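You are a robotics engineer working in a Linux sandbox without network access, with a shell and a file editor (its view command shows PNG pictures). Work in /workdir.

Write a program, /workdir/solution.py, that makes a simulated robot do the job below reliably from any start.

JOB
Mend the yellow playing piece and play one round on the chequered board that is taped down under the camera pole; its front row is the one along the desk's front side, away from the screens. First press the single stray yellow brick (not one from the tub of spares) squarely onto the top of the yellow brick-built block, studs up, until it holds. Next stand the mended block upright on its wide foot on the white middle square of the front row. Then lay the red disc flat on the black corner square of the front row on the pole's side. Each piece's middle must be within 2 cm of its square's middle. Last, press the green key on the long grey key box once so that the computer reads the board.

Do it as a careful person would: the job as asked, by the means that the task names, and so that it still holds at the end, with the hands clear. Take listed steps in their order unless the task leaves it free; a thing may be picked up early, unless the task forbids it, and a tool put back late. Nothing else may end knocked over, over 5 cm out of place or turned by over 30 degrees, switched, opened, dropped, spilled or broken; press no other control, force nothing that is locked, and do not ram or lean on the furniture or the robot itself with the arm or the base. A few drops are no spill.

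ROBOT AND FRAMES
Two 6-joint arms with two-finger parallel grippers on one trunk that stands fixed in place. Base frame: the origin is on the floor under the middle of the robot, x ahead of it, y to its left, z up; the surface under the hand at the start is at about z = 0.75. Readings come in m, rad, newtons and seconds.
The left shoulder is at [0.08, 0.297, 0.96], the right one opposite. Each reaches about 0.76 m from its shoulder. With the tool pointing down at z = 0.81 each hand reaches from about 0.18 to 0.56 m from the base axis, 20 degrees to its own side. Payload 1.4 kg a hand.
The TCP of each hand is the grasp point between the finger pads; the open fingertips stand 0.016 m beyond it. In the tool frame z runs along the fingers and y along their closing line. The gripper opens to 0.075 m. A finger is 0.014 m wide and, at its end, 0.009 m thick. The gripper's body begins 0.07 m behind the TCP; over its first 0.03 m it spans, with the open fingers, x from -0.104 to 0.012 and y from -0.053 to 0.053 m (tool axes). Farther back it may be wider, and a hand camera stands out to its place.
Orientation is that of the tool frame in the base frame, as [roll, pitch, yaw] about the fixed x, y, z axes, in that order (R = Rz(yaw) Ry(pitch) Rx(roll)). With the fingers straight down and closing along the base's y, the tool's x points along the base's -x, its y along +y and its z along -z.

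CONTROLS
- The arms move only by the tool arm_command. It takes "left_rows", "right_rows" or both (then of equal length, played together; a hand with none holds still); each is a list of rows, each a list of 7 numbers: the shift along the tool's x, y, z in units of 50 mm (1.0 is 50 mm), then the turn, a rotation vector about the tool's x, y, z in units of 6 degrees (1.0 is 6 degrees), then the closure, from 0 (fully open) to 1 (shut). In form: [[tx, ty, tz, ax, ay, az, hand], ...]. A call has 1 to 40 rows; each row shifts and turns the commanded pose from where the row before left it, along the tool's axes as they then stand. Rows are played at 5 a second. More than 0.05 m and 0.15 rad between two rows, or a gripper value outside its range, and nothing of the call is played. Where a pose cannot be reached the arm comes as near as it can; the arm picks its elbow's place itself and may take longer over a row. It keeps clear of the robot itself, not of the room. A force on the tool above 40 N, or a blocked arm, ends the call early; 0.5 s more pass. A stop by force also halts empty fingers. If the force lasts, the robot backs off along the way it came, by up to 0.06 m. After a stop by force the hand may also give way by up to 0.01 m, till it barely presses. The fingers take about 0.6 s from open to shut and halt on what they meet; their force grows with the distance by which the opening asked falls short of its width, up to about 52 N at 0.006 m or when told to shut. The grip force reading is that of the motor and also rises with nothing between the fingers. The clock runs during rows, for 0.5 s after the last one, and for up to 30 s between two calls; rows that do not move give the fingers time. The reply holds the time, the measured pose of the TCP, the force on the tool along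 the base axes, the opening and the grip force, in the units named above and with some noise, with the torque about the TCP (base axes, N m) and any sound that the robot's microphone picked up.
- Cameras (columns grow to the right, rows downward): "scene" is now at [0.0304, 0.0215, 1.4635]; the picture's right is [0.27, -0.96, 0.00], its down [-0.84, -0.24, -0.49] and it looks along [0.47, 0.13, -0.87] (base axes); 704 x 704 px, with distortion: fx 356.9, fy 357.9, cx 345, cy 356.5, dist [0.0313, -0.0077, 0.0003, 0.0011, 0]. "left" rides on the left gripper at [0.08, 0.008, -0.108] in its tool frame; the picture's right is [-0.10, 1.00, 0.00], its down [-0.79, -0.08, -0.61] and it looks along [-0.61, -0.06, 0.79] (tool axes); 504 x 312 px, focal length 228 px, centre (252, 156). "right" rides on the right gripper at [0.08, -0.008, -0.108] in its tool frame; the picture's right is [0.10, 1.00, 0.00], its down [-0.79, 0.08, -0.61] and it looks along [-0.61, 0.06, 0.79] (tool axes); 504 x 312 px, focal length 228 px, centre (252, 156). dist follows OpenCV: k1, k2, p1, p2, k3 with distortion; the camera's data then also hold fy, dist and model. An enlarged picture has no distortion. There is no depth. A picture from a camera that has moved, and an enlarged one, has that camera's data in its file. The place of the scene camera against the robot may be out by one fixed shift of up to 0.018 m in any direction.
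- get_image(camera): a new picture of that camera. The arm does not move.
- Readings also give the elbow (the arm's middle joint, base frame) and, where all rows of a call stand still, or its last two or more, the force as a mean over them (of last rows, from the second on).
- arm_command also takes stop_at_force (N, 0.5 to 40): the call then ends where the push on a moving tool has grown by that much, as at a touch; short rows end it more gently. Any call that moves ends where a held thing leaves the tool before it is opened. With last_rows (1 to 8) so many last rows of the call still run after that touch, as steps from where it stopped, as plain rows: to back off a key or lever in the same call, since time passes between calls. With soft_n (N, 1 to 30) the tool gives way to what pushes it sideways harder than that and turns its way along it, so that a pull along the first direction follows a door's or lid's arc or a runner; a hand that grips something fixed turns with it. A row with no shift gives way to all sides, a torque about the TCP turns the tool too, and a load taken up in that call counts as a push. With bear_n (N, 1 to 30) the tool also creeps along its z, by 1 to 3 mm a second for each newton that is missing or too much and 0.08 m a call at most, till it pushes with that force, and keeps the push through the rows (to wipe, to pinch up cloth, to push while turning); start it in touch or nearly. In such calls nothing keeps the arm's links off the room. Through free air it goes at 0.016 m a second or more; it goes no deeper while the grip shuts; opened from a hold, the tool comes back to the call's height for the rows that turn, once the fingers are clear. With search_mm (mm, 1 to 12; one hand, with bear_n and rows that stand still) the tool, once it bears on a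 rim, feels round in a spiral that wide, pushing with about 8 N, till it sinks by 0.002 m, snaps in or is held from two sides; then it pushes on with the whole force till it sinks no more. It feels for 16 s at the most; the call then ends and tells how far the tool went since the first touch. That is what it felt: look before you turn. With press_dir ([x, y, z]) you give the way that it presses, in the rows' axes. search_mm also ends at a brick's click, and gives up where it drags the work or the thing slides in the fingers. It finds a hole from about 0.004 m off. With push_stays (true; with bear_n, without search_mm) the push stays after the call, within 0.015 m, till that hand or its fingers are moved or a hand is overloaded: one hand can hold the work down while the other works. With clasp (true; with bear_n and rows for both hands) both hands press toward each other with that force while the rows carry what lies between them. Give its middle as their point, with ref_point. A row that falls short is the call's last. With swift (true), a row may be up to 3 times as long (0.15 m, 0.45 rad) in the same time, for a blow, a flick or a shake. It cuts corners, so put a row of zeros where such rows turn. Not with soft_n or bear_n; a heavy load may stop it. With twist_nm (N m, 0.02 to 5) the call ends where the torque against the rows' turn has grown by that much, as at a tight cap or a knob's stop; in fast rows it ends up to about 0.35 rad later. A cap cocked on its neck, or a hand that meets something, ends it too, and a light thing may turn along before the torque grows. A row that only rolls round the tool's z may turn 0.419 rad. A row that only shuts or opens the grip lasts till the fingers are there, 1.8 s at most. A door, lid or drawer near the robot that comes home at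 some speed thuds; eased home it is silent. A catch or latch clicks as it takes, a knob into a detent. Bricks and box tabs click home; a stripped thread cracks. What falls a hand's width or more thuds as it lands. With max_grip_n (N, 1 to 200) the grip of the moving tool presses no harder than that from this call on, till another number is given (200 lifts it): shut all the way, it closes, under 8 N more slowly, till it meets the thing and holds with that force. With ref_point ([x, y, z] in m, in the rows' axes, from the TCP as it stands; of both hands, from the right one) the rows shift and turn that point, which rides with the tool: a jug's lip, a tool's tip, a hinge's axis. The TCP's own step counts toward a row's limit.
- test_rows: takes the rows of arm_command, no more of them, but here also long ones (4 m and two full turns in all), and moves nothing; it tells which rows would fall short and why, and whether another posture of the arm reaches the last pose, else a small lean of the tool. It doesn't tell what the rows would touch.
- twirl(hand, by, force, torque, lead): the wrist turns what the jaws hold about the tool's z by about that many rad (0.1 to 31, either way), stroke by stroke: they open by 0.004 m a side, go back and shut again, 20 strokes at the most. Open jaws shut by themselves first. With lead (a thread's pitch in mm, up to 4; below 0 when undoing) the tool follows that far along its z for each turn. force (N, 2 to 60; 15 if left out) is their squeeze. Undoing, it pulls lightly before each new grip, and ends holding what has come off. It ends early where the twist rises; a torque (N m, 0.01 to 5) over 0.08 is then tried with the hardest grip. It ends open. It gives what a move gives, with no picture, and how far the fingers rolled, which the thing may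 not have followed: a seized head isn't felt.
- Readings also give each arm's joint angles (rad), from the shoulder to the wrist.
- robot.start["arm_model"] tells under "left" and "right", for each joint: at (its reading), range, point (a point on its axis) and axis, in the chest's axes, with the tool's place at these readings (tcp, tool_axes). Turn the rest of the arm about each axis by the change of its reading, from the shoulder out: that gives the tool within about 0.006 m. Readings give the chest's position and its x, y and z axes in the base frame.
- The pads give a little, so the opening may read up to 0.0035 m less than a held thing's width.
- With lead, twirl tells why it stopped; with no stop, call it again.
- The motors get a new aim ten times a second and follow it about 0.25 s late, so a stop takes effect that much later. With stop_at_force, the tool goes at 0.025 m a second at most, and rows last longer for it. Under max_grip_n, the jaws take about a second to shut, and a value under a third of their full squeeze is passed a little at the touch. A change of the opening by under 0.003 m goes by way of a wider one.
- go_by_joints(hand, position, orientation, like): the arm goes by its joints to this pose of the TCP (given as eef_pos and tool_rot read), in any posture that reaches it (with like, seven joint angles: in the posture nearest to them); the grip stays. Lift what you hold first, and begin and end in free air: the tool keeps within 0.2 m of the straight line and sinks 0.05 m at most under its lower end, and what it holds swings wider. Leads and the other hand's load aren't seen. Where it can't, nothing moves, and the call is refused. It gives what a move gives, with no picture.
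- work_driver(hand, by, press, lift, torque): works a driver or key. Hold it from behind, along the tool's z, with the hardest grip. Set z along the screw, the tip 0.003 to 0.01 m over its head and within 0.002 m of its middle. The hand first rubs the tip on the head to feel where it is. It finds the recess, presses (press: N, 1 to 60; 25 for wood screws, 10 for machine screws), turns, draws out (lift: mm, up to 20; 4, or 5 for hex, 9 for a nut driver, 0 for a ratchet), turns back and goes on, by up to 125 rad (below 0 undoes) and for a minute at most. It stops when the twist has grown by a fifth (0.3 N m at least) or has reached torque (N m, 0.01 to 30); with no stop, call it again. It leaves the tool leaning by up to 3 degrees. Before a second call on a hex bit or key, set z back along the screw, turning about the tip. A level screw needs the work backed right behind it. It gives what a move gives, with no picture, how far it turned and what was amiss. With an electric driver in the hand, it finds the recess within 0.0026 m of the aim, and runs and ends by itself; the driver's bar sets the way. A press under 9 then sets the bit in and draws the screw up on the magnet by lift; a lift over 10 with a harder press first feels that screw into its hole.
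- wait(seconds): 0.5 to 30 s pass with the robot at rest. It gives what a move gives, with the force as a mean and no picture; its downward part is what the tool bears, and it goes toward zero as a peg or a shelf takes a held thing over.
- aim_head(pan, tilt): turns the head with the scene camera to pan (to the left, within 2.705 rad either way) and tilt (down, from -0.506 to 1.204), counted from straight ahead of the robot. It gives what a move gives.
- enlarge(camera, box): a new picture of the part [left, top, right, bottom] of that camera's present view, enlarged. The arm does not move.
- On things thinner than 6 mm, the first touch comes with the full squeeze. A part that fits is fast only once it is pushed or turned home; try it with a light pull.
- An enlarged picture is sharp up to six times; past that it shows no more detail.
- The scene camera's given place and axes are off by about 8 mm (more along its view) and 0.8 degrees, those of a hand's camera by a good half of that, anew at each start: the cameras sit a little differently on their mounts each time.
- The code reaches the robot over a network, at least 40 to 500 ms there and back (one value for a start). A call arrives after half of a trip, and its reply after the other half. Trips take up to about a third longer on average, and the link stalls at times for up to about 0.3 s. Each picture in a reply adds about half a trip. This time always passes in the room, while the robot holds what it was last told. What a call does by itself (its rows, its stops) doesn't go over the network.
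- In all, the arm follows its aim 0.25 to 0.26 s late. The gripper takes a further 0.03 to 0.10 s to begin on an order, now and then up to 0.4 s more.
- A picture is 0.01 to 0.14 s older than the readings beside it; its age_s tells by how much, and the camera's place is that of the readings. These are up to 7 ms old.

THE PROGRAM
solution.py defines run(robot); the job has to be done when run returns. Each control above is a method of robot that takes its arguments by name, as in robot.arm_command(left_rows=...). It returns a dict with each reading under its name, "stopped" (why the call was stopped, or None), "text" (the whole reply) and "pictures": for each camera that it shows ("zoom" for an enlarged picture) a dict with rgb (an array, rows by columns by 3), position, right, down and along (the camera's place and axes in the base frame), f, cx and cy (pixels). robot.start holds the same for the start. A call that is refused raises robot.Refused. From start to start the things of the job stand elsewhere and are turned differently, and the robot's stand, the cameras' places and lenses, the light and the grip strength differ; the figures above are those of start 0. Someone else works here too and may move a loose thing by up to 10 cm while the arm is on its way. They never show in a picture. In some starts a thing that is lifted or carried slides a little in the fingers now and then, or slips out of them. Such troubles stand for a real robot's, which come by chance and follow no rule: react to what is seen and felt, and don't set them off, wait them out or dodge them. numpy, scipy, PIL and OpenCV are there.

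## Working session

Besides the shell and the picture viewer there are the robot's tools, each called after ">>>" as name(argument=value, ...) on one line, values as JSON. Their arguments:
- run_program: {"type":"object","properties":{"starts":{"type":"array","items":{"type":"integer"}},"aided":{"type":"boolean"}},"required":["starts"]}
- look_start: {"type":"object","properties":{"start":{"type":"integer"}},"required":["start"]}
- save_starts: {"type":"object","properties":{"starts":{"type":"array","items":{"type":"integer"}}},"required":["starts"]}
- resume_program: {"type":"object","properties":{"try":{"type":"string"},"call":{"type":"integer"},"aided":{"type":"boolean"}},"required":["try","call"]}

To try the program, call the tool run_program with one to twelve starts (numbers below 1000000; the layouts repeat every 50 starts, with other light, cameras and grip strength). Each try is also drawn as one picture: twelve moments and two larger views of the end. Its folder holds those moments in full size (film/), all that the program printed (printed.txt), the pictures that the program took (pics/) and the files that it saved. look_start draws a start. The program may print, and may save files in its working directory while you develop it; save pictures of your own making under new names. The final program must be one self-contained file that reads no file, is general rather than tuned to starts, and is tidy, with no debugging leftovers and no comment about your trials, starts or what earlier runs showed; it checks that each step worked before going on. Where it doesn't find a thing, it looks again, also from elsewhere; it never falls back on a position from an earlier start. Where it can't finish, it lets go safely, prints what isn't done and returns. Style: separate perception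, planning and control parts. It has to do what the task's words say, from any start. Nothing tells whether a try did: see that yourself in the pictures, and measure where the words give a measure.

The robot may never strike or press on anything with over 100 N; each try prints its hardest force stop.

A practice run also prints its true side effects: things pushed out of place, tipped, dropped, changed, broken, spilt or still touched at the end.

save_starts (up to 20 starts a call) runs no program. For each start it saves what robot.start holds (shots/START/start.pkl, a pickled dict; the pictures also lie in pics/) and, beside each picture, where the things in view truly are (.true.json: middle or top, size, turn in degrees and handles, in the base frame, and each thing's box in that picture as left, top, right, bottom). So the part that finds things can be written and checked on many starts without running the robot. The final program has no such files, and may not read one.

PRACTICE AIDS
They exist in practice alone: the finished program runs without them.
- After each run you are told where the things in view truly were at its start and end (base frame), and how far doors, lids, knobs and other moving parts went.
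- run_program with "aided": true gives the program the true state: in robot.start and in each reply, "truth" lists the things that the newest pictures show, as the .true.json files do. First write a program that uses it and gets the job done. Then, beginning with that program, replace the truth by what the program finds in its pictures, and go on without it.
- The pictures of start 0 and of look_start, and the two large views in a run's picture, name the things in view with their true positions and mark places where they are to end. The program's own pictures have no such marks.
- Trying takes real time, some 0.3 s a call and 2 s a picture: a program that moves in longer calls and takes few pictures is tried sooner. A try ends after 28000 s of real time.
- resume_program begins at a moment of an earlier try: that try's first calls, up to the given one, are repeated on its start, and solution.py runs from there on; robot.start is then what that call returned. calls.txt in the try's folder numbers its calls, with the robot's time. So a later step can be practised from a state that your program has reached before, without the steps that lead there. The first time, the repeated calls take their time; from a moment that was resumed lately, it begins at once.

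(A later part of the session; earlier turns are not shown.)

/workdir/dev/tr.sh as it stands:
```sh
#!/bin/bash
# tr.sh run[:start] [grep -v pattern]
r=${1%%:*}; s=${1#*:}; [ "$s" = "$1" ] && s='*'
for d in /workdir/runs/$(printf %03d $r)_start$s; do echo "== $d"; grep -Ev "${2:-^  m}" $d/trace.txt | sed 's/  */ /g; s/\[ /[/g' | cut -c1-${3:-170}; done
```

>>> run_program(starts=[0,3,9,12,14,16,20,28,29,36])

```text
start 0: the program ran to its end; ended at 329 s after 213 calls; force stops 0; side effects: none; picture: runs/031_start0/film.png
truly, at the start (base frame, m): middle brick middle [0.296, 0.117, 0.774], turned 129.0 degrees; block middle [0.302, 0.122, 0.755], turned 129.0 degrees; front centre square top [0.479, 0.163, 0.753], turned -90.0 degrees; disc middle [0.254, 0.031, 0.753], turned -83.0 degrees; front right square top [0.479, 0.105, 0.753], turned -90.0 degrees; read key middle [0.499, -0.144, 0.782], slid to -0.0 (shut 0.0, open 0.002); top brick middle [0.27, 0.23, 0.755], turned -90.0 degrees; lower brick middle [0.296, 0.117, 0.764], turned 129.0 degrees; foot brick middle [0.29, 0.112, 0.755], turned 129.0 degrees; hint key middle [0.499, -0.178, 0.781], slid to -0.0 (shut 0.0, open 0.002); new key middle [0.499, -0.212, 0.781], slid to -0.0 (shut 0.0, open 0.002); key box middle [0.495, -0.22, 0.765], turned -90.0 degrees; save key middle [0.499, -0.246, 0.781], slid to -0.0 (shut 0.0, open 0.002); level dial middle [0.497, -0.29, 0.788], turned to 0.0 degrees (shut 0.0, open 70.0); white wire middle [0.5, 0.5, 0.754]; camera shutter middle [0.523, 0.141, 1.225], slid to 0.022 (shut 0.0, open 0.022)
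truly, at the end (base frame, m): middle brick middle [0.477, 0.167, 0.777], turned -105.0 degrees; block middle [0.469, 0.169, 0.758], turned -105.0 degrees; front centre square top [0.479, 0.163, 0.753], turned -90.0 degrees; disc middle [0.477, 0.103, 0.756], turned -52.0 degrees; front right square top [0.479, 0.105, 0.753], turned -90.0 degrees; read key middle [0.499, -0.144, 0.782], slid to -0.0 (shut 0.0, open 0.002); level dial middle [0.497, -0.29, 0.788], turned to 0.0 degrees (shut 0.0, open 70.0); save key middle [0.499, -0.246, 0.781], slid to -0.0 (shut 0.0, open 0.002); white wire middle [0.5, 0.5, 0.754]; new key middle [0.499, -0.212, 0.781], slid to -0.0 (shut 0.0, open 0.002); piece tray middle [0.525, -0.435, 0.761], turned -90.0 degrees; key box middle [0.495, -0.22, 0.765], turned -90.0 degrees; top brick middle [0.477, 0.167, 0.787], turned 75.0 degrees; hint key middle [0.499, -0.178, 0.781], slid to -0.0 (shut 0.0, open 0.002); lower brick middle [0.477, 0.167, 0.768], turned -105.0 degrees; foot brick middle [0.485, 0.164, 0.758], turned -105.0 degrees
truly, parts that move: read key slides from 0 (shut) to 2 (open) mm: -0 at the start, -0 to 1.5 on the way, -0 at the end; hint key slides from 0 (shut) to 2 (open) mm: -0 at the start, -0 to -0 on the way, -0 at the end; new key slides from 0 (shut) to 2 (open) mm: -0 at the start, -0 to -0 on the way, -0 at the end; save key slides from 0 (shut) to 2 (open) mm: -0 at the start, -0 to -0 on the way, -0 at the end; level dial turns from 0 (shut) to 70 (open) degrees: 0 at the start, 0 to 0 on the way, 0 at the end; camera shutter slides from 0 (shut) to 22 (open) mm: 22 at the start, 22 to 22 on the way, 22 at the end
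SCENARIO hang@0
t70 press<press snap 
INJECT hang
Setback: injected
t315 sink<tap click 
All steps are done.

start 3: the program ran to its end; ended at 322 s after 203 calls; force stops 0; side effects: none; picture: runs/031_start3/film.png
truly, at the start (base frame, m): middle brick middle [0.264, 0.198, 0.774], turned -85.0 degrees; block middle [0.256, 0.197, 0.755], turned -85.0 degrees; front centre square top [0.529, 0.163, 0.753], turned -90.0 degrees; disc middle [0.29, -0.208, 0.753], turned -113.0 degrees; front right square top [0.529, 0.105, 0.753], turned -90.0 degrees; read key middle [0.549, -0.144, 0.782], slid to -0.0 (shut 0.0, open 0.002); lower brick middle [0.264, 0.198, 0.764], turned -85.0 degrees; top brick middle [0.32, 0.23, 0.755], turned -90.0 degrees; foot brick middle [0.272, 0.199, 0.755], turned -85.0 degrees; camera shutter middle [0.573, 0.141, 1.225], slid to 0.022 (shut 0.0, open 0.022); hint key middle [0.549, -0.178, 0.781], slid to -0.0 (shut 0.0, open 0.002); new key middle [0.549, -0.212, 0.781], slid to -0.0 (shut 0.0, open 0.002); key box middle [0.545, -0.22, 0.765], turned -90.0 degrees; save key middle [0.549, -0.246, 0.781], slid to -0.0 (shut 0.0, open 0.002); level dial middle [0.547, -0.29, 0.788], turned to 0.0 degrees (shut 0.0, open 70.0); white wire middle [0.55, 0.5, 0.754]
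truly, at the end (base frame, m): middle brick middle [0.529, 0.173, 0.777], turned -120.0 degrees; block middle [0.522, 0.177, 0.758], turned -120.0 degrees; front centre square top [0.529, 0.163, 0.753], turned -90.0 degrees; disc middle [0.532, 0.102, 0.756], turned -112.0 degrees; front right square top [0.529, 0.105, 0.753], turned -90.0 degrees; read key middle [0.549, -0.144, 0.782], slid to -0.0 (shut 0.0, open 0.002); level dial middle [0.547, -0.29, 0.788], turned to 0.0 degrees (shut 0.0, open 70.0); save key middle [0.549, -0.246, 0.781], slid to -0.0 (shut 0.0, open 0.002); white wire middle [0.55, 0.5, 0.754]; top brick middle [0.529, 0.173, 0.787], turned -120.0 degrees; new key middle [0.549, -0.212, 0.781], slid to -0.0 (shut 0.0, open 0.002); key box middle [0.545, -0.22, 0.765], turned -90.0 degrees; piece tray middle [0.575, -0.435, 0.761], turned -90.0 degrees; lower brick middle [0.529, 0.173, 0.768], turned -120.0 degrees; hint key middle [0.549, -0.178, 0.781], slid to -0.0 (shut 0.0, open 0.002); foot brick middle [0.536, 0.169, 0.758], turned -120.0 degrees
truly, parts that move: read key slides from 0 (shut) to 2 (open) mm: -0 at the start, -0 to 1.5 on the way, -0 at the end; camera shutter slides from 0 (shut) to 22 (open) mm: 22 at the start, 22 to 22 on the way, 22 at the end; hint key slides from 0 (shut) to 2 (open) mm: -0 at the start, -0 to -0 on the way, -0 at the end; new key slides from 0 (shut) to 2 (open) mm: -0 at the start, -0 to -0 on the way, -0 at the end; save key slides from 0 (shut) to 2 (open) mm: -0 at the start, -0 to -0 on the way, -0 at the end; level dial turns from 0 (shut) to 70 (open) degrees: 0 at the start, 0 to 0 on the way, 0 at the end
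SCENARIO loose@3
INJECT loose
Setback: injected
t115 press<press snap 
t306 sink<tap click 
All steps are done.

start 9: the program ran to its end; ended at 357 s after 207 calls; force stops 0; side effects: none; picture: runs/031_start9/film.png
truly, at the start (base frame, m): middle brick middle [0.276, -0.055, 0.774], turned -140.0 degrees; block middle [0.271, -0.049, 0.755], turned -140.0 degrees; front centre square top [0.529, 0.063, 0.753], turned -90.0 degrees; disc middle [0.291, -0.302, 0.753], turned -56.0 degrees; front right square top [0.529, 0.005, 0.753], turned -90.0 degrees; read key middle [0.549, -0.244, 0.782], slid to -0.0 (shut 0.0, open 0.002); top brick middle [0.32, 0.13, 0.755], turned -90.0 degrees; lower brick middle [0.276, -0.055, 0.764], turned -140.0 degrees; foot brick middle [0.281, -0.061, 0.755], turned -140.0 degrees; hint key middle [0.549, -0.278, 0.781], slid to -0.0 (shut 0.0, open 0.002); new key middle [0.549, -0.312, 0.781], slid to -0.0 (shut 0.0, open 0.002); key box middle [0.545, -0.32, 0.765], turned -90.0 degrees; save key middle [0.549, -0.346, 0.781], slid to -0.0 (shut 0.0, open 0.002); level dial middle [0.547, -0.39, 0.788], turned to 0.0 degrees (shut 0.0, open 70.0); camera shutter middle [0.573, 0.041, 1.225], slid to 0.022 (shut 0.0, open 0.022); camera lead middle [0.709, -0.226, 1.079]
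truly, at the end (base frame, m): middle brick middle [0.529, 0.068, 0.777], turned -30.0 degrees; block middle [0.525, 0.061, 0.758], turned -30.0 degrees; front centre square top [0.529, 0.063, 0.753], turned -90.0 degrees; disc middle [0.532, 0.0, 0.756], turned 65.0 degrees; front right square top [0.529, 0.005, 0.753], turned -90.0 degrees; read key middle [0.549, -0.244, 0.782], slid to -0.0 (shut 0.0, open 0.002); level dial middle [0.547, -0.39, 0.788], turned to 0.0 degrees (shut 0.0, open 70.0); save key middle [0.549, -0.346, 0.781], slid to -0.0 (shut 0.0, open 0.002); new key middle [0.549, -0.312, 0.781], slid to -0.0 (shut 0.0, open 0.002); key box middle [0.545, -0.32, 0.765], turned -90.0 degrees; hint key middle [0.549, -0.278, 0.781], slid to -0.0 (shut 0.0, open 0.002); white wire middle [0.55, 0.4, 0.754]; red wire middle [0.589, 0.418, 0.754]; piece tray middle [0.575, -0.535, 0.761], turned -90.0 degrees; computer mouse middle [0.52, 0.635, 0.769], turned -82.0 degrees; top brick middle [0.529, 0.068, 0.787], turned 150.0 degrees
truly, parts that move: read key slides from 0 (shut) to 2 (open) mm: -0 at the start, -0 to 1.5 on the way, -0 at the end; hint key slides from 0 (shut) to 2 (open) mm: -0 at the start, -0 to -0 on the way, -0 at the end; new key slides from 0 (shut) to 2 (open) mm: -0 at the start, -0 to -0 on the way, -0 at the end; save key slides from 0 (shut) to 2 (open) mm: -0 at the start, -0 to -0 on the way, -0 at the end; level dial turns from 0 (shut) to 70 (open) degrees: 0 at the start, 0 to 0 on the way, 0 at the end; camera shutter slides from 0 (shut) to 22 (open) mm: 22 at the start, 22 to 22 on the way, 22 at the end; upright monitor power key slides from 0 (shut) to 2 (open) mm: -0 at the start, -0 to -0 on the way, -0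 at the end; wide monitor power key slides from 0 (shut) to 2 (open) mm: -0 at the start, -0 to -0 on the way, -0 at the end
SCENARIO slipbr50@9
INJECT slipbr50
t56 travel<carry_over  injected slip
Setback: injected slip
t135 press<press snap 
t341 sink<tap click 
All steps are done.

start 12: the program ran to its end; ended at 487 s after 237 calls; force stops 0; side effects: none; picture: runs/031_start12/film.png
truly, at the start (base frame, m): middle brick middle [0.339, 0.013, 0.774], turned 179.0 degrees; block middle [0.339, 0.021, 0.755], turned 179.0 degrees; front centre square top [0.479, 0.063, 0.753], turned -90.0 degrees; disc middle [0.305, -0.185, 0.753], turned -78.0 degrees; front right square top [0.479, 0.005, 0.753], turned -90.0 degrees; read key middle [0.499, -0.244, 0.782], slid to -0.0 (shut 0.0, open 0.002); top brick middle [0.27, 0.13, 0.755], turned -90.0 degrees; lower brick middle [0.339, 0.013, 0.764], turned 179.0 degrees; foot brick middle [0.339, 0.005, 0.755], turned 179.0 degrees; hint key middle [0.499, -0.278, 0.781], slid to -0.0 (shut 0.0, open 0.002); new key middle [0.499, -0.312, 0.781], slid to -0.0 (shut 0.0, open 0.002); camera shutter middle [0.523, 0.041, 1.225], slid to 0.022 (shut 0.0, open 0.022); key box middle [0.495, -0.32, 0.765], turned -90.0 degrees; save key middle [0.499, -0.346, 0.781], slid to -0.0 (shut 0.0, open 0.002); level dial middle [0.497, -0.39, 0.788], turned to 0.0 degrees (shut 0.0, open 70.0); camera lead middle [0.659, -0.226, 1.079]
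truly, at the end (base frame, m): middle brick middle [0.48, 0.07, 0.777], turned -45.0 degrees; block middle [0.474, 0.064, 0.758], turned -45.0 degrees; front centre square top [0.479, 0.063, 0.753], turned -90.0 degrees; disc middle [0.478, 0.003, 0.756], turned -112.0 degrees; front right square top [0.479, 0.005, 0.753], turned -90.0 degrees; read key middle [0.499, -0.244, 0.782], slid to -0.0 (shut 0.0, open 0.002); level dial middle [0.497, -0.39, 0.788], turned to 0.0 degrees (shut 0.0, open 70.0); save key middle [0.499, -0.346, 0.781], slid to -0.0 (shut 0.0, open 0.002); new key middle [0.499, -0.312, 0.781], slid to -0.0 (shut 0.0, open 0.002); key box middle [0.495, -0.32, 0.765], turned -90.0 degrees; hint key middle [0.499, -0.278, 0.781], slid to -0.0 (shut 0.0, open 0.002); white wire middle [0.5, 0.4, 0.754]; red wire middle [0.539, 0.418, 0.754]; piece tray middle [0.525, -0.535, 0.761], turned -90.0 degrees; blue data plug middle [0.619, 0.359, 0.758], turned -62.0 degrees; top brick middle [0.48, 0.07, 0.787], turned 135.0 degrees
truly, parts that move: read key slides from 0 (shut) to 2 (open) mm: -0 at the start, -0 to 1.5 on the way, -0 at the end; hint key slides from 0 (shut) to 2 (open) mm: -0 at the start, -0 to -0 on the way, -0 at the end; new key slides from 0 (shut) to 2 (open) mm: -0 at the start, -0 to -0 on the way, -0 at the end; camera shutter slides from 0 (shut) to 22 (open) mm: 22 at the start, 22 to 22 on the way, 22 at the end; save key slides from 0 (shut) to 2 (open) mm: -0 at the start, -0 to -0 on the way, -0 at the end; level dial turns from 0 (shut) to 70 (open) degrees: 0 at the start, 0 to 0 on the way, 0 at the end; upright monitor power key slides from 0 (shut) to 2 (open) mm: -0 at the start, -0 to -0 on the way, -0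 at the end
SCENARIO slipme50@12
t99 press<press snap 
INJECT slipme50
t169 travel<carry_over  injected slip
Setback: injected slip
t468 sink<tap click 
All steps are done.

start 14: the program ran to its end; ended at 376 s after 221 calls; force stops 0; side effects: none; picture: runs/031_start14/film.png
truly, at the start (base frame, m): middle brick middle [0.378, 0.158, 0.774], turned 58.0 degrees; block middle [0.385, 0.154, 0.755], turned 58.0 degrees; front centre square top [0.529, 0.113, 0.753], turned -90.0 degrees; disc middle [0.271, -0.103, 0.753], turned -170.0 degrees; front right square top [0.529, 0.055, 0.753], turned -90.0 degrees; read key middle [0.549, -0.194, 0.782], slid to -0.0 (shut 0.0, open 0.002); lower brick middle [0.378, 0.158, 0.764], turned 58.0 degrees; top brick middle [0.32, 0.18, 0.755], turned -90.0 degrees; foot brick middle [0.371, 0.162, 0.755], turned 58.0 degrees; hint key middle [0.549, -0.228, 0.781], slid to -0.0 (shut 0.0, open 0.002); new key middle [0.549, -0.262, 0.781], slid to -0.0 (shut 0.0, open 0.002); key box middle [0.545, -0.27, 0.765], turned -90.0 degrees; save key middle [0.549, -0.296, 0.781], slid to -0.0 (shut 0.0, open 0.002); camera shutter middle [0.573, 0.091, 1.225], slid to 0.022 (shut 0.0, open 0.022); level dial middle [0.547, -0.34, 0.788], turned to 0.0 degrees (shut 0.0, open 70.0); white wire middle [0.55, 0.45, 0.754]
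truly, at the end (base frame, m): middle brick middle [0.53, 0.118, 0.777], turned 75.0 degrees; block middle [0.538, 0.116, 0.758], turned 75.0 degrees; front centre square top [0.529, 0.113, 0.753], turned -90.0 degrees; disc middle [0.532, 0.053, 0.756], turned 101.0 degrees; front right square top [0.529, 0.055, 0.753], turned -90.0 degrees; read key middle [0.549, -0.194, 0.782], slid to -0.0 (shut 0.0, open 0.002); level dial middle [0.547, -0.34, 0.788], turned to 0.0 degrees (shut 0.0, open 70.0); save key middle [0.549, -0.296, 0.781], slid to -0.0 (shut 0.0, open 0.002); new key middle [0.549, -0.262, 0.781], slid to -0.0 (shut 0.0, open 0.002); key box middle [0.545, -0.27, 0.765], turned -90.0 degrees; white wire middle [0.55, 0.45, 0.754]; hint key middle [0.549, -0.228, 0.781], slid to -0.0 (shut 0.0, open 0.002); piece tray middle [0.575, -0.485, 0.761], turned -90.0 degrees; red wire middle [0.589, 0.468, 0.754]; top brick middle [0.53, 0.118, 0.787], turned 75.0 degrees; foot brick middle [0.522, 0.12, 0.758], turned 75.0 degrees
truly, parts that move: read key slides from 0 (shut) to 2 (open) mm: -0 at the start, -0 to 1.5 on the way, -0 at the end; hint key slides from 0 (shut) to 2 (open) mm: -0 at the start, -0 to -0 on the way, -0 at the end; new key slides from 0 (shut) to 2 (open) mm: -0 at the start, -0 to -0 on the way, -0 at the end; save key slides from 0 (shut) to 2 (open) mm: -0 at the start, -0 to -0 on the way, -0 at the end; camera shutter slides from 0 (shut) to 22 (open) mm: 22 at the start, 22 to 22 on the way, 22 at the end; level dial turns from 0 (shut) to 70 (open) degrees: 0 at the start, 0 to 0 on the way, 0 at the end; wide monitor power key slides from 0 (shut) to 2 (open) mm: -0 at the start, -0 to -0 on the way, -0 at the end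; upright monitor power key slides from 0 (shut) to 2 (open) mm: -0 at the start, -0 to -0 on the way, -0 at the end
SCENARIO slipdi70@14
t83 press<press snap 
INJECT slipdi70
t199 travel<carry_over  injected slip
Setback: injected slip
t246 travel<carry_over  stopped in row 13 (left hand): the held thing left the tool; the commanded pose 
Setback: stopped in row 13 (left hand): the held thing left the tool; the commanded pose is now the measured one
t360 sink<tap click 
All steps are done.

start 16: the program ran to its end; ended at 371 s after 206 calls; force stops 0; side effects: none; picture: runs/031_start16/film.png
truly, at the start (base frame, m): middle brick middle [0.26, 0.023, 0.774], turned 58.0 degrees; block middle [0.267, 0.019, 0.755], turned 58.0 degrees; front centre square top [0.529, 0.163, 0.753], turned -90.0 degrees; disc middle [0.373, -0.1, 0.753], turned -178.0 degrees; front right square top [0.529, 0.105, 0.753], turned -90.0 degrees; read key middle [0.549, -0.144, 0.782], slid to -0.0 (shut 0.0, open 0.002); top brick middle [0.32, 0.23, 0.755], turned -90.0 degrees; lower brick middle [0.26, 0.023, 0.764], turned 58.0 degrees; foot brick middle [0.253, 0.027, 0.755], turned 58.0 degrees; camera shutter middle [0.573, 0.141, 1.225], slid to 0.022 (shut 0.0, open 0.022); hint key middle [0.549, -0.178, 0.781], slid to -0.0 (shut 0.0, open 0.002); new key middle [0.549, -0.212, 0.781], slid to -0.0 (shut 0.0, open 0.002); key box middle [0.545, -0.22, 0.765], turned -90.0 degrees; save key middle [0.549, -0.246, 0.781], slid to -0.0 (shut 0.0, open 0.002); level dial middle [0.547, -0.29, 0.788], turned to 0.0 degrees (shut 0.0, open 70.0)
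truly, at the end (base frame, m): middle brick middle [0.53, 0.169, 0.777], turned 165.0 degrees; block middle [0.532, 0.176, 0.758], turned 165.0 degrees; front centre square top [0.529, 0.163, 0.753], turned -90.0 degrees; disc middle [0.529, 0.103, 0.756], turned 167.0 degrees; front right square top [0.529, 0.105, 0.753], turned -90.0 degrees; read key middle [0.549, -0.144, 0.782], slid to -0.0 (shut 0.0, open 0.002); level dial middle [0.547, -0.29, 0.788], turned to 0.0 degrees (shut 0.0, open 70.0); save key middle [0.549, -0.246, 0.781], slid to -0.0 (shut 0.0, open 0.002); white wire middle [0.55, 0.5, 0.754]; new key middle [0.549, -0.212, 0.781], slid to -0.0 (shut 0.0, open 0.002); key box middle [0.545, -0.22, 0.765], turned -90.0 degrees; piece tray middle [0.575, -0.435, 0.761], turned -90.0 degrees; top brick middle [0.53, 0.169, 0.787], turned -15.0 degrees; hint key middle [0.549, -0.178, 0.781], slid to -0.0 (shut 0.0, open 0.002); lower brick middle [0.53, 0.169, 0.768], turned 165.0 degrees; foot brick middle [0.528, 0.161, 0.758], turned 165.0 degrees
truly, parts that move: read key slides from 0 (shut) to 2 (open) mm: -0 at the start, -0 to 1.5 on the way, -0 at the end; camera shutter slides from 0 (shut) to 22 (open) mm: 22 at the start, 22 to 22 on the way, 22 at the end; hint key slides from 0 (shut) to 2 (open) mm: -0 at the start, -0 to -0 on the way, -0 at the end; new key slides from 0 (shut) to 2 (open) mm: -0 at the start, -0 to -0 on the way, -0 at the end; save key slides from 0 (shut) to 2 (open) mm: -0 at the start, -0 to -0 on the way, -0 at the end; level dial turns from 0 (shut) to 70 (open) degrees: 0 at the start, 0 to 0 on the way, 0 at the end; upright monitor power key slides from 0 (shut) to 2 (open) mm: -0 at the start, -0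 to -0 on the way, -0 at the end
SCENARIO slipme20@16
t94 press<press snap 
INJECT slipme20
t158 travel<carry_over  injected slip
Setback: injected slip
t354 sink<tap click 
All steps are done.

start 20: the program ran to its end; ended at 511 s after 278 calls; force stops 0; side effects: none; picture: runs/031_start20/film.png
truly, at the start (base frame, m): middle brick middle [0.33, -0.052, 0.774], turned -55.0 degrees; block middle [0.323, -0.057, 0.755], turned -55.0 degrees; front centre square top [0.479, 0.063, 0.753], turned -90.0 degrees; disc middle [0.279, -0.218, 0.753], turned -129.0 degrees; front right square top [0.479, 0.005, 0.753], turned -90.0 degrees; read key middle [0.499, -0.244, 0.782], slid to -0.0 (shut 0.0, open 0.002); top brick middle [0.27, 0.13, 0.755], turned -90.0 degrees; lower brick middle [0.33, -0.052, 0.764], turned -55.0 degrees; foot brick middle [0.337, -0.048, 0.755], turned -55.0 degrees; hint key middle [0.499, -0.278, 0.781], slid to -0.0 (shut 0.0, open 0.002); camera shutter middle [0.523, 0.041, 1.225], slid to 0.022 (shut 0.0, open 0.022); new key middle [0.499, -0.312, 0.781], slid to -0.0 (shut 0.0, open 0.002); key box middle [0.495, -0.32, 0.765], turned -90.0 degrees; save key middle [0.499, -0.346, 0.781], slid to -0.0 (shut 0.0, open 0.002); camera lead middle [0.659, -0.226, 1.079]; level dial middle [0.497, -0.39, 0.788], turned to 0.0 degrees (shut 0.0, open 70.0)
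truly, at the end (base frame, m): middle brick middle [0.476, 0.067, 0.777], turned -15.0 degrees; block middle [0.474, 0.059, 0.758], turned -15.0 degrees; front centre square top [0.479, 0.063, 0.753], turned -90.0 degrees; disc middle [0.48, 0.0, 0.756], turned -162.0 degrees; front right square top [0.479, 0.005, 0.753], turned -90.0 degrees; read key middle [0.499, -0.244, 0.782], slid to -0.0 (shut 0.0, open 0.002); level dial middle [0.497, -0.39, 0.788], turned to 0.0 degrees (shut 0.0, open 70.0); save key middle [0.499, -0.346, 0.781], slid to -0.0 (shut 0.0, open 0.002); new key middle [0.499, -0.312, 0.781], slid to -0.0 (shut 0.0, open 0.002); key box middle [0.495, -0.32, 0.765], turned -90.0 degrees; hint key middle [0.499, -0.278, 0.781], slid to -0.0 (shut 0.0, open 0.002); white wire middle [0.5, 0.4, 0.754]; red wire middle [0.539, 0.418, 0.754]; piece tray middle [0.525, -0.535, 0.761], turned -90.0 degrees; blue data plug middle [0.619, 0.359, 0.758], turned -62.0 degrees; top brick middle [0.476, 0.067, 0.787], turned -15.0 degrees
truly, parts that move: read key slides from 0 (shut) to 2 (open) mm: -0 at the start, -0 to 1.5 on the way, -0 at the end; hint key slides from 0 (shut) to 2 (open) mm: -0 at the start, -0 to -0 on the way, -0 at the end; camera shutter slides from 0 (shut) to 22 (open) mm: 22 at the start, 22 to 22 on the way, 22 at the end; new key slides from 0 (shut) to 2 (open) mm: -0 at the start, -0 to -0 on the way, -0 at the end; save key slides from 0 (shut) to 2 (open) mm: -0 at the start, -0 to -0 on the way, -0 at the end; level dial turns from 0 (shut) to 70 (open) degrees: 0 at the start, 0 to 0 on the way, 0 at the end; upright monitor power key slides from 0 (shut) to 2 (open) mm: -0 at the start, -0 to -0 on the way, -0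 at the end; wide monitor power key slides from 0 (shut) to 2 (open) mm: -0 at the start, -0 to -0 on the way, -0 at the end
SCENARIO tipme40@20
t79 press<press snap 
INJECT tipme40
Setback: injected
Setback: the mended block is not where it was
Setback: the mended block is not where it was
t495 sink<tap click 
All steps are done.

start 28: the program ran to its end; ended at 3112 s after 1516 calls; force stops 0; side effects: none; picture: runs/031_start28/film.png
truly, at the start (base frame, m): middle brick middle [0.407, 0.023, 0.774], turned -99.0 degrees; block middle [0.399, 0.024, 0.755], turned -99.0 degrees; front centre square top [0.529, 0.113, 0.753], turned -90.0 degrees; disc middle [0.273, -0.164, 0.753], turned -37.0 degrees; front right square top [0.529, 0.055, 0.753], turned -90.0 degrees; read key middle [0.549, -0.194, 0.782], slid to -0.0 (shut 0.0, open 0.002); lower brick middle [0.407, 0.023, 0.764], turned -99.0 degrees; foot brick middle [0.415, 0.022, 0.755], turned -99.0 degrees; top brick middle [0.32, 0.18, 0.755], turned -90.0 degrees; hint key middle [0.549, -0.228, 0.781], slid to -0.0 (shut 0.0, open 0.002); new key middle [0.549, -0.262, 0.781], slid to -0.0 (shut 0.0, open 0.002); key box middle [0.545, -0.27, 0.765], turned -90.0 degrees; camera shutter middle [0.573, 0.091, 1.225], slid to 0.022 (shut 0.0, open 0.022); save key middle [0.549, -0.296, 0.781], slid to -0.0 (shut 0.0, open 0.002); level dial middle [0.547, -0.34, 0.788], turned to 0.0 degrees (shut 0.0, open 70.0); camera lead middle [0.709, -0.176, 1.079]
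truly, at the end (base frame, m): middle brick middle [0.529, 0.118, 0.777], turned -119.0 degrees; block middle [0.522, 0.122, 0.758], turned -119.0 degrees; front centre square top [0.529, 0.113, 0.753], turned -90.0 degrees; disc middle [0.527, 0.054, 0.756], turned -23.0 degrees; front right square top [0.529, 0.055, 0.753], turned -90.0 degrees; read key middle [0.549, -0.194, 0.782], slid to -0.0 (shut 0.0, open 0.002); level dial middle [0.547, -0.34, 0.788], turned to 0.0 degrees (shut 0.0, open 70.0); save key middle [0.549, -0.296, 0.781], slid to -0.0 (shut 0.0, open 0.002); white wire middle [0.55, 0.451, 0.754]; new key middle [0.549, -0.262, 0.781], slid to -0.0 (shut 0.0, open 0.002); key box middle [0.545, -0.27, 0.765], turned -90.0 degrees; hint key middle [0.549, -0.228, 0.781], slid to -0.0 (shut 0.0, open 0.002); piece tray middle [0.575, -0.485, 0.761], turned -90.0 degrees; red wire middle [0.589, 0.468, 0.754]; top brick middle [0.529, 0.118, 0.787], turned 61.0 degrees; lower brick middle [0.529, 0.118, 0.768], turned -119.0 degrees
truly, parts that move: read key slides from 0 (shut) to 2 (open) mm: -0 at the start, -0 to 1.5 on the way, -0 at the end; hint key slides from 0 (shut) to 2 (open) mm: -0 at the start, -0 to -0 on the way, -0 at the end; new key slides from 0 (shut) to 2 (open) mm: -0 at the start, -0 to -0 on the way, -0 at the end; camera shutter slides from 0 (shut) to 22 (open) mm: 22 at the start, 22 to 22 on the way, 22 at the end; save key slides from 0 (shut) to 2 (open) mm: -0 at the start, -0 to -0 on the way, -0 at the end; level dial turns from 0 (shut) to 70 (open) degrees: 0 at the start, 0 to 0 on the way, 0 at the end; wide monitor power key slides from 0 (shut) to 2 (open) mm: -0 at the start, -0 to -0 on the way,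 -0 at the end; upright monitor power key slides from 0 (shut) to 2 (open) mm: -0 at the start, -0 to -0 on the way, -0 at the end
SCENARIO tipbr45@28
INJECT tipbr45
Setback: injected
Setback: the brick does not hold
Setback: the brick is askew in the fingers
Setback: the brick does not hold
Setback: the brick is not where it was
Setback: the brick is askew in the fingers
Setback: the brick is askew in the fingers
Setback: the brick is askew in the fingers
Setback: the brick is askew in the fingers
Setback: the brick is askew in the fingers
Setback: the brick is askew in the fingers
t2864 press<press snap 
t3092 sink<tap click 
All steps are done.

start 29: the program ran to its end; ended at 482 s after 253 calls; force stops 0; side effects: none; picture: runs/031_start29/film.png
truly, at the start (base frame, m): middle brick middle [0.305, 0.049, 0.774], turned -67.0 degrees; block middle [0.298, 0.046, 0.755], turned -67.0 degrees; front centre square top [0.529, 0.163, 0.753], turned -90.0 degrees; disc middle [0.365, -0.055, 0.753], turned 123.0 degrees; front right square top [0.529, 0.105, 0.753], turned -90.0 degrees; read key middle [0.549, -0.144, 0.782], slid to -0.0 (shut 0.0, open 0.002); top brick middle [0.32, 0.23, 0.755], turned -90.0 degrees; lower brick middle [0.305, 0.049, 0.764], turned -67.0 degrees; foot brick middle [0.312, 0.052, 0.755], turned -67.0 degrees; hint key middle [0.549, -0.178, 0.781], slid to -0.0 (shut 0.0, open 0.002); new key middle [0.549, -0.212, 0.781], slid to -0.0 (shut 0.0, open 0.002); key box middle [0.545, -0.22, 0.765], turned -90.0 degrees; save key middle [0.549, -0.246, 0.781], slid to -0.0 (shut 0.0, open 0.002); level dial middle [0.547, -0.29, 0.788], turned to 0.0 degrees (shut 0.0, open 70.0); camera shutter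 middle [0.573, 0.141, 1.225], slid to 0.022 (shut 0.0, open 0.022); white wire middle [0.55, 0.5, 0.754]
truly, at the end (base frame, m): middle brick middle [0.525, 0.168, 0.777], turned 152.0 degrees; block middle [0.528, 0.176, 0.758], turned 152.0 degrees; front centre square top [0.529, 0.163, 0.753], turned -90.0 degrees; disc middle [0.526, 0.102, 0.756], turned 115.0 degrees; front right square top [0.529, 0.105, 0.753], turned -90.0 degrees; read key middle [0.549, -0.144, 0.782], slid to -0.0 (shut 0.0, open 0.002); level dial middle [0.547, -0.29, 0.788], turned to 0.0 degrees (shut 0.0, open 70.0); save key middle [0.549, -0.246, 0.781], slid to -0.0 (shut 0.0, open 0.002); white wire middle [0.55, 0.5, 0.754]; new key middle [0.549, -0.212, 0.781], slid to -0.0 (shut 0.0, open 0.002); key box middle [0.545, -0.22, 0.765], turned -90.0 degrees; top brick middle [0.525, 0.168, 0.787], turned -28.0 degrees; piece tray middle [0.575, -0.435, 0.761], turned -90.0 degrees; lower brick middle [0.525, 0.168, 0.768], turned 152.0 degrees; hint key middle [0.549, -0.178, 0.781], slid to -0.0 (shut 0.0, open 0.002); foot brick middle [0.521, 0.161, 0.758], turned 152.0 degrees
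truly, parts that move: read key slides from 0 (shut) to 2 (open) mm: -0 at the start, -0 to 1.5 on the way, -0 at the end; hint key slides from 0 (shut) to 2 (open) mm: -0 at the start, -0 to -0 on the way, -0 at the end; new key slides from 0 (shut) to 2 (open) mm: -0 at the start, -0 to -0 on the way, -0 at the end; save key slides from 0 (shut) to 2 (open) mm: -0 at the start, -0 to -0 on the way, -0 at the end; level dial turns from 0 (shut) to 70 (open) degrees: 0 at the start, 0 to 0 on the way, 0 at the end; camera shutter slides from 0 (shut) to 22 (open) mm: 22 at the start, 22 to 22 on the way, 22 at the end
SCENARIO slipbr95@29
INJECT slipbr95
t61 travel<carry_over  injected slip
Setback: injected slip
t243 press<press snap 
t464 sink<tap click 
All steps are done.

start 36: the program ran to its end; ended at 620 s after 315 calls; force stops 0; side effects: none; picture: runs/031_start36/film.png
truly, at the start (base frame, m): middle brick middle [0.363, 0.143, 0.774], turned -117.0 degrees; block middle [0.356, 0.147, 0.755], turned -117.0 degrees; front centre square top [0.479, 0.163, 0.753], turned -90.0 degrees; disc middle [0.266, -0.168, 0.753], turned -67.0 degrees; front right square top [0.479, 0.105, 0.753], turned -90.0 degrees; read key middle [0.499, -0.144, 0.782], slid to -0.0 (shut 0.0, open 0.002); top brick middle [0.27, 0.23, 0.755], turned -90.0 degrees; lower brick middle [0.363, 0.143, 0.764], turned -117.0 degrees; foot brick middle [0.37, 0.139, 0.755], turned -117.0 degrees; hint key middle [0.499, -0.178, 0.781], slid to -0.0 (shut 0.0, open 0.002); new key middle [0.499, -0.212, 0.781], slid to -0.0 (shut 0.0, open 0.002); camera shutter middle [0.523, 0.141, 1.225], slid to 0.022 (shut 0.0, open 0.022); key box middle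 [0.495, -0.22, 0.765], turned -90.0 degrees; save key middle [0.499, -0.246, 0.781], slid to -0.0 (shut 0.0, open 0.002); white wire middle [0.5, 0.5, 0.754]; level dial middle [0.497, -0.29, 0.788], turned to 0.0 degrees (shut 0.0, open 70.0)
truly, at the end (base frame, m): middle brick middle [0.476, 0.166, 0.777], turned 75.0 degrees; block middle [0.484, 0.163, 0.758], turned 75.0 degrees; front centre square top [0.479, 0.163, 0.753], turned -90.0 degrees; disc middle [0.477, 0.101, 0.756], turned -67.0 degrees; front right square top [0.479, 0.105, 0.753], turned -90.0 degrees; read key middle [0.499, -0.144, 0.782], slid to -0.0 (shut 0.0, open 0.002); level dial middle [0.497, -0.29, 0.788], turned to 0.0 degrees (shut 0.0, open 70.0); save key middle [0.499, -0.246, 0.781], slid to -0.0 (shut 0.0, open 0.002); white wire middle [0.5, 0.5, 0.754]; new key middle [0.499, -0.212, 0.781], slid to -0.0 (shut 0.0, open 0.002); piece tray middle [0.525, -0.435, 0.761], turned -90.0 degrees; key box middle [0.495, -0.22, 0.765], turned -90.0 degrees; top brick middle [0.476, 0.166, 0.787], turned -105.0 degrees; hint key middle [0.499, -0.178, 0.781], slid to -0.0 (shut 0.0, open 0.002); foot brick middle [0.468, 0.168, 0.758], turned 75.0 degrees; lower brick middle [0.476, 0.166, 0.768], turned 75.0 degrees
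truly, parts that move: read key slides from 0 (shut) to 2 (open) mm: -0 at the start, -0 to 1.5 on the way, -0 at the end; hint key slides from 0 (shut) to 2 (open) mm: -0 at the start, -0 to -0 on the way, -0 at the end; new key slides from 0 (shut) to 2 (open) mm: -0 at the start, -0 to -0 on the way, -0 at the end; camera shutter slides from 0 (shut) to 22 (open) mm: 22 at the start, 22 to 22 on the way, 22 at the end; save key slides from 0 (shut) to 2 (open) mm: -0 at the start, -0 to -0 on the way, -0 at the end; level dial turns from 0 (shut) to 70 (open) degrees: 0 at the start, 0 to 0 on the way, 0 at the end; upright monitor power key slides from 0 (shut) to 2 (open) mm: -0 at the start, -0 to -0 on the way, -0 at the end
SCENARIO slipme90@36
t104 press<press snap 
INJECT slipme90
t180 travel<carry_over  injected slip
Setback: injected slip
t600 sink<tap click 
All steps are done.
```

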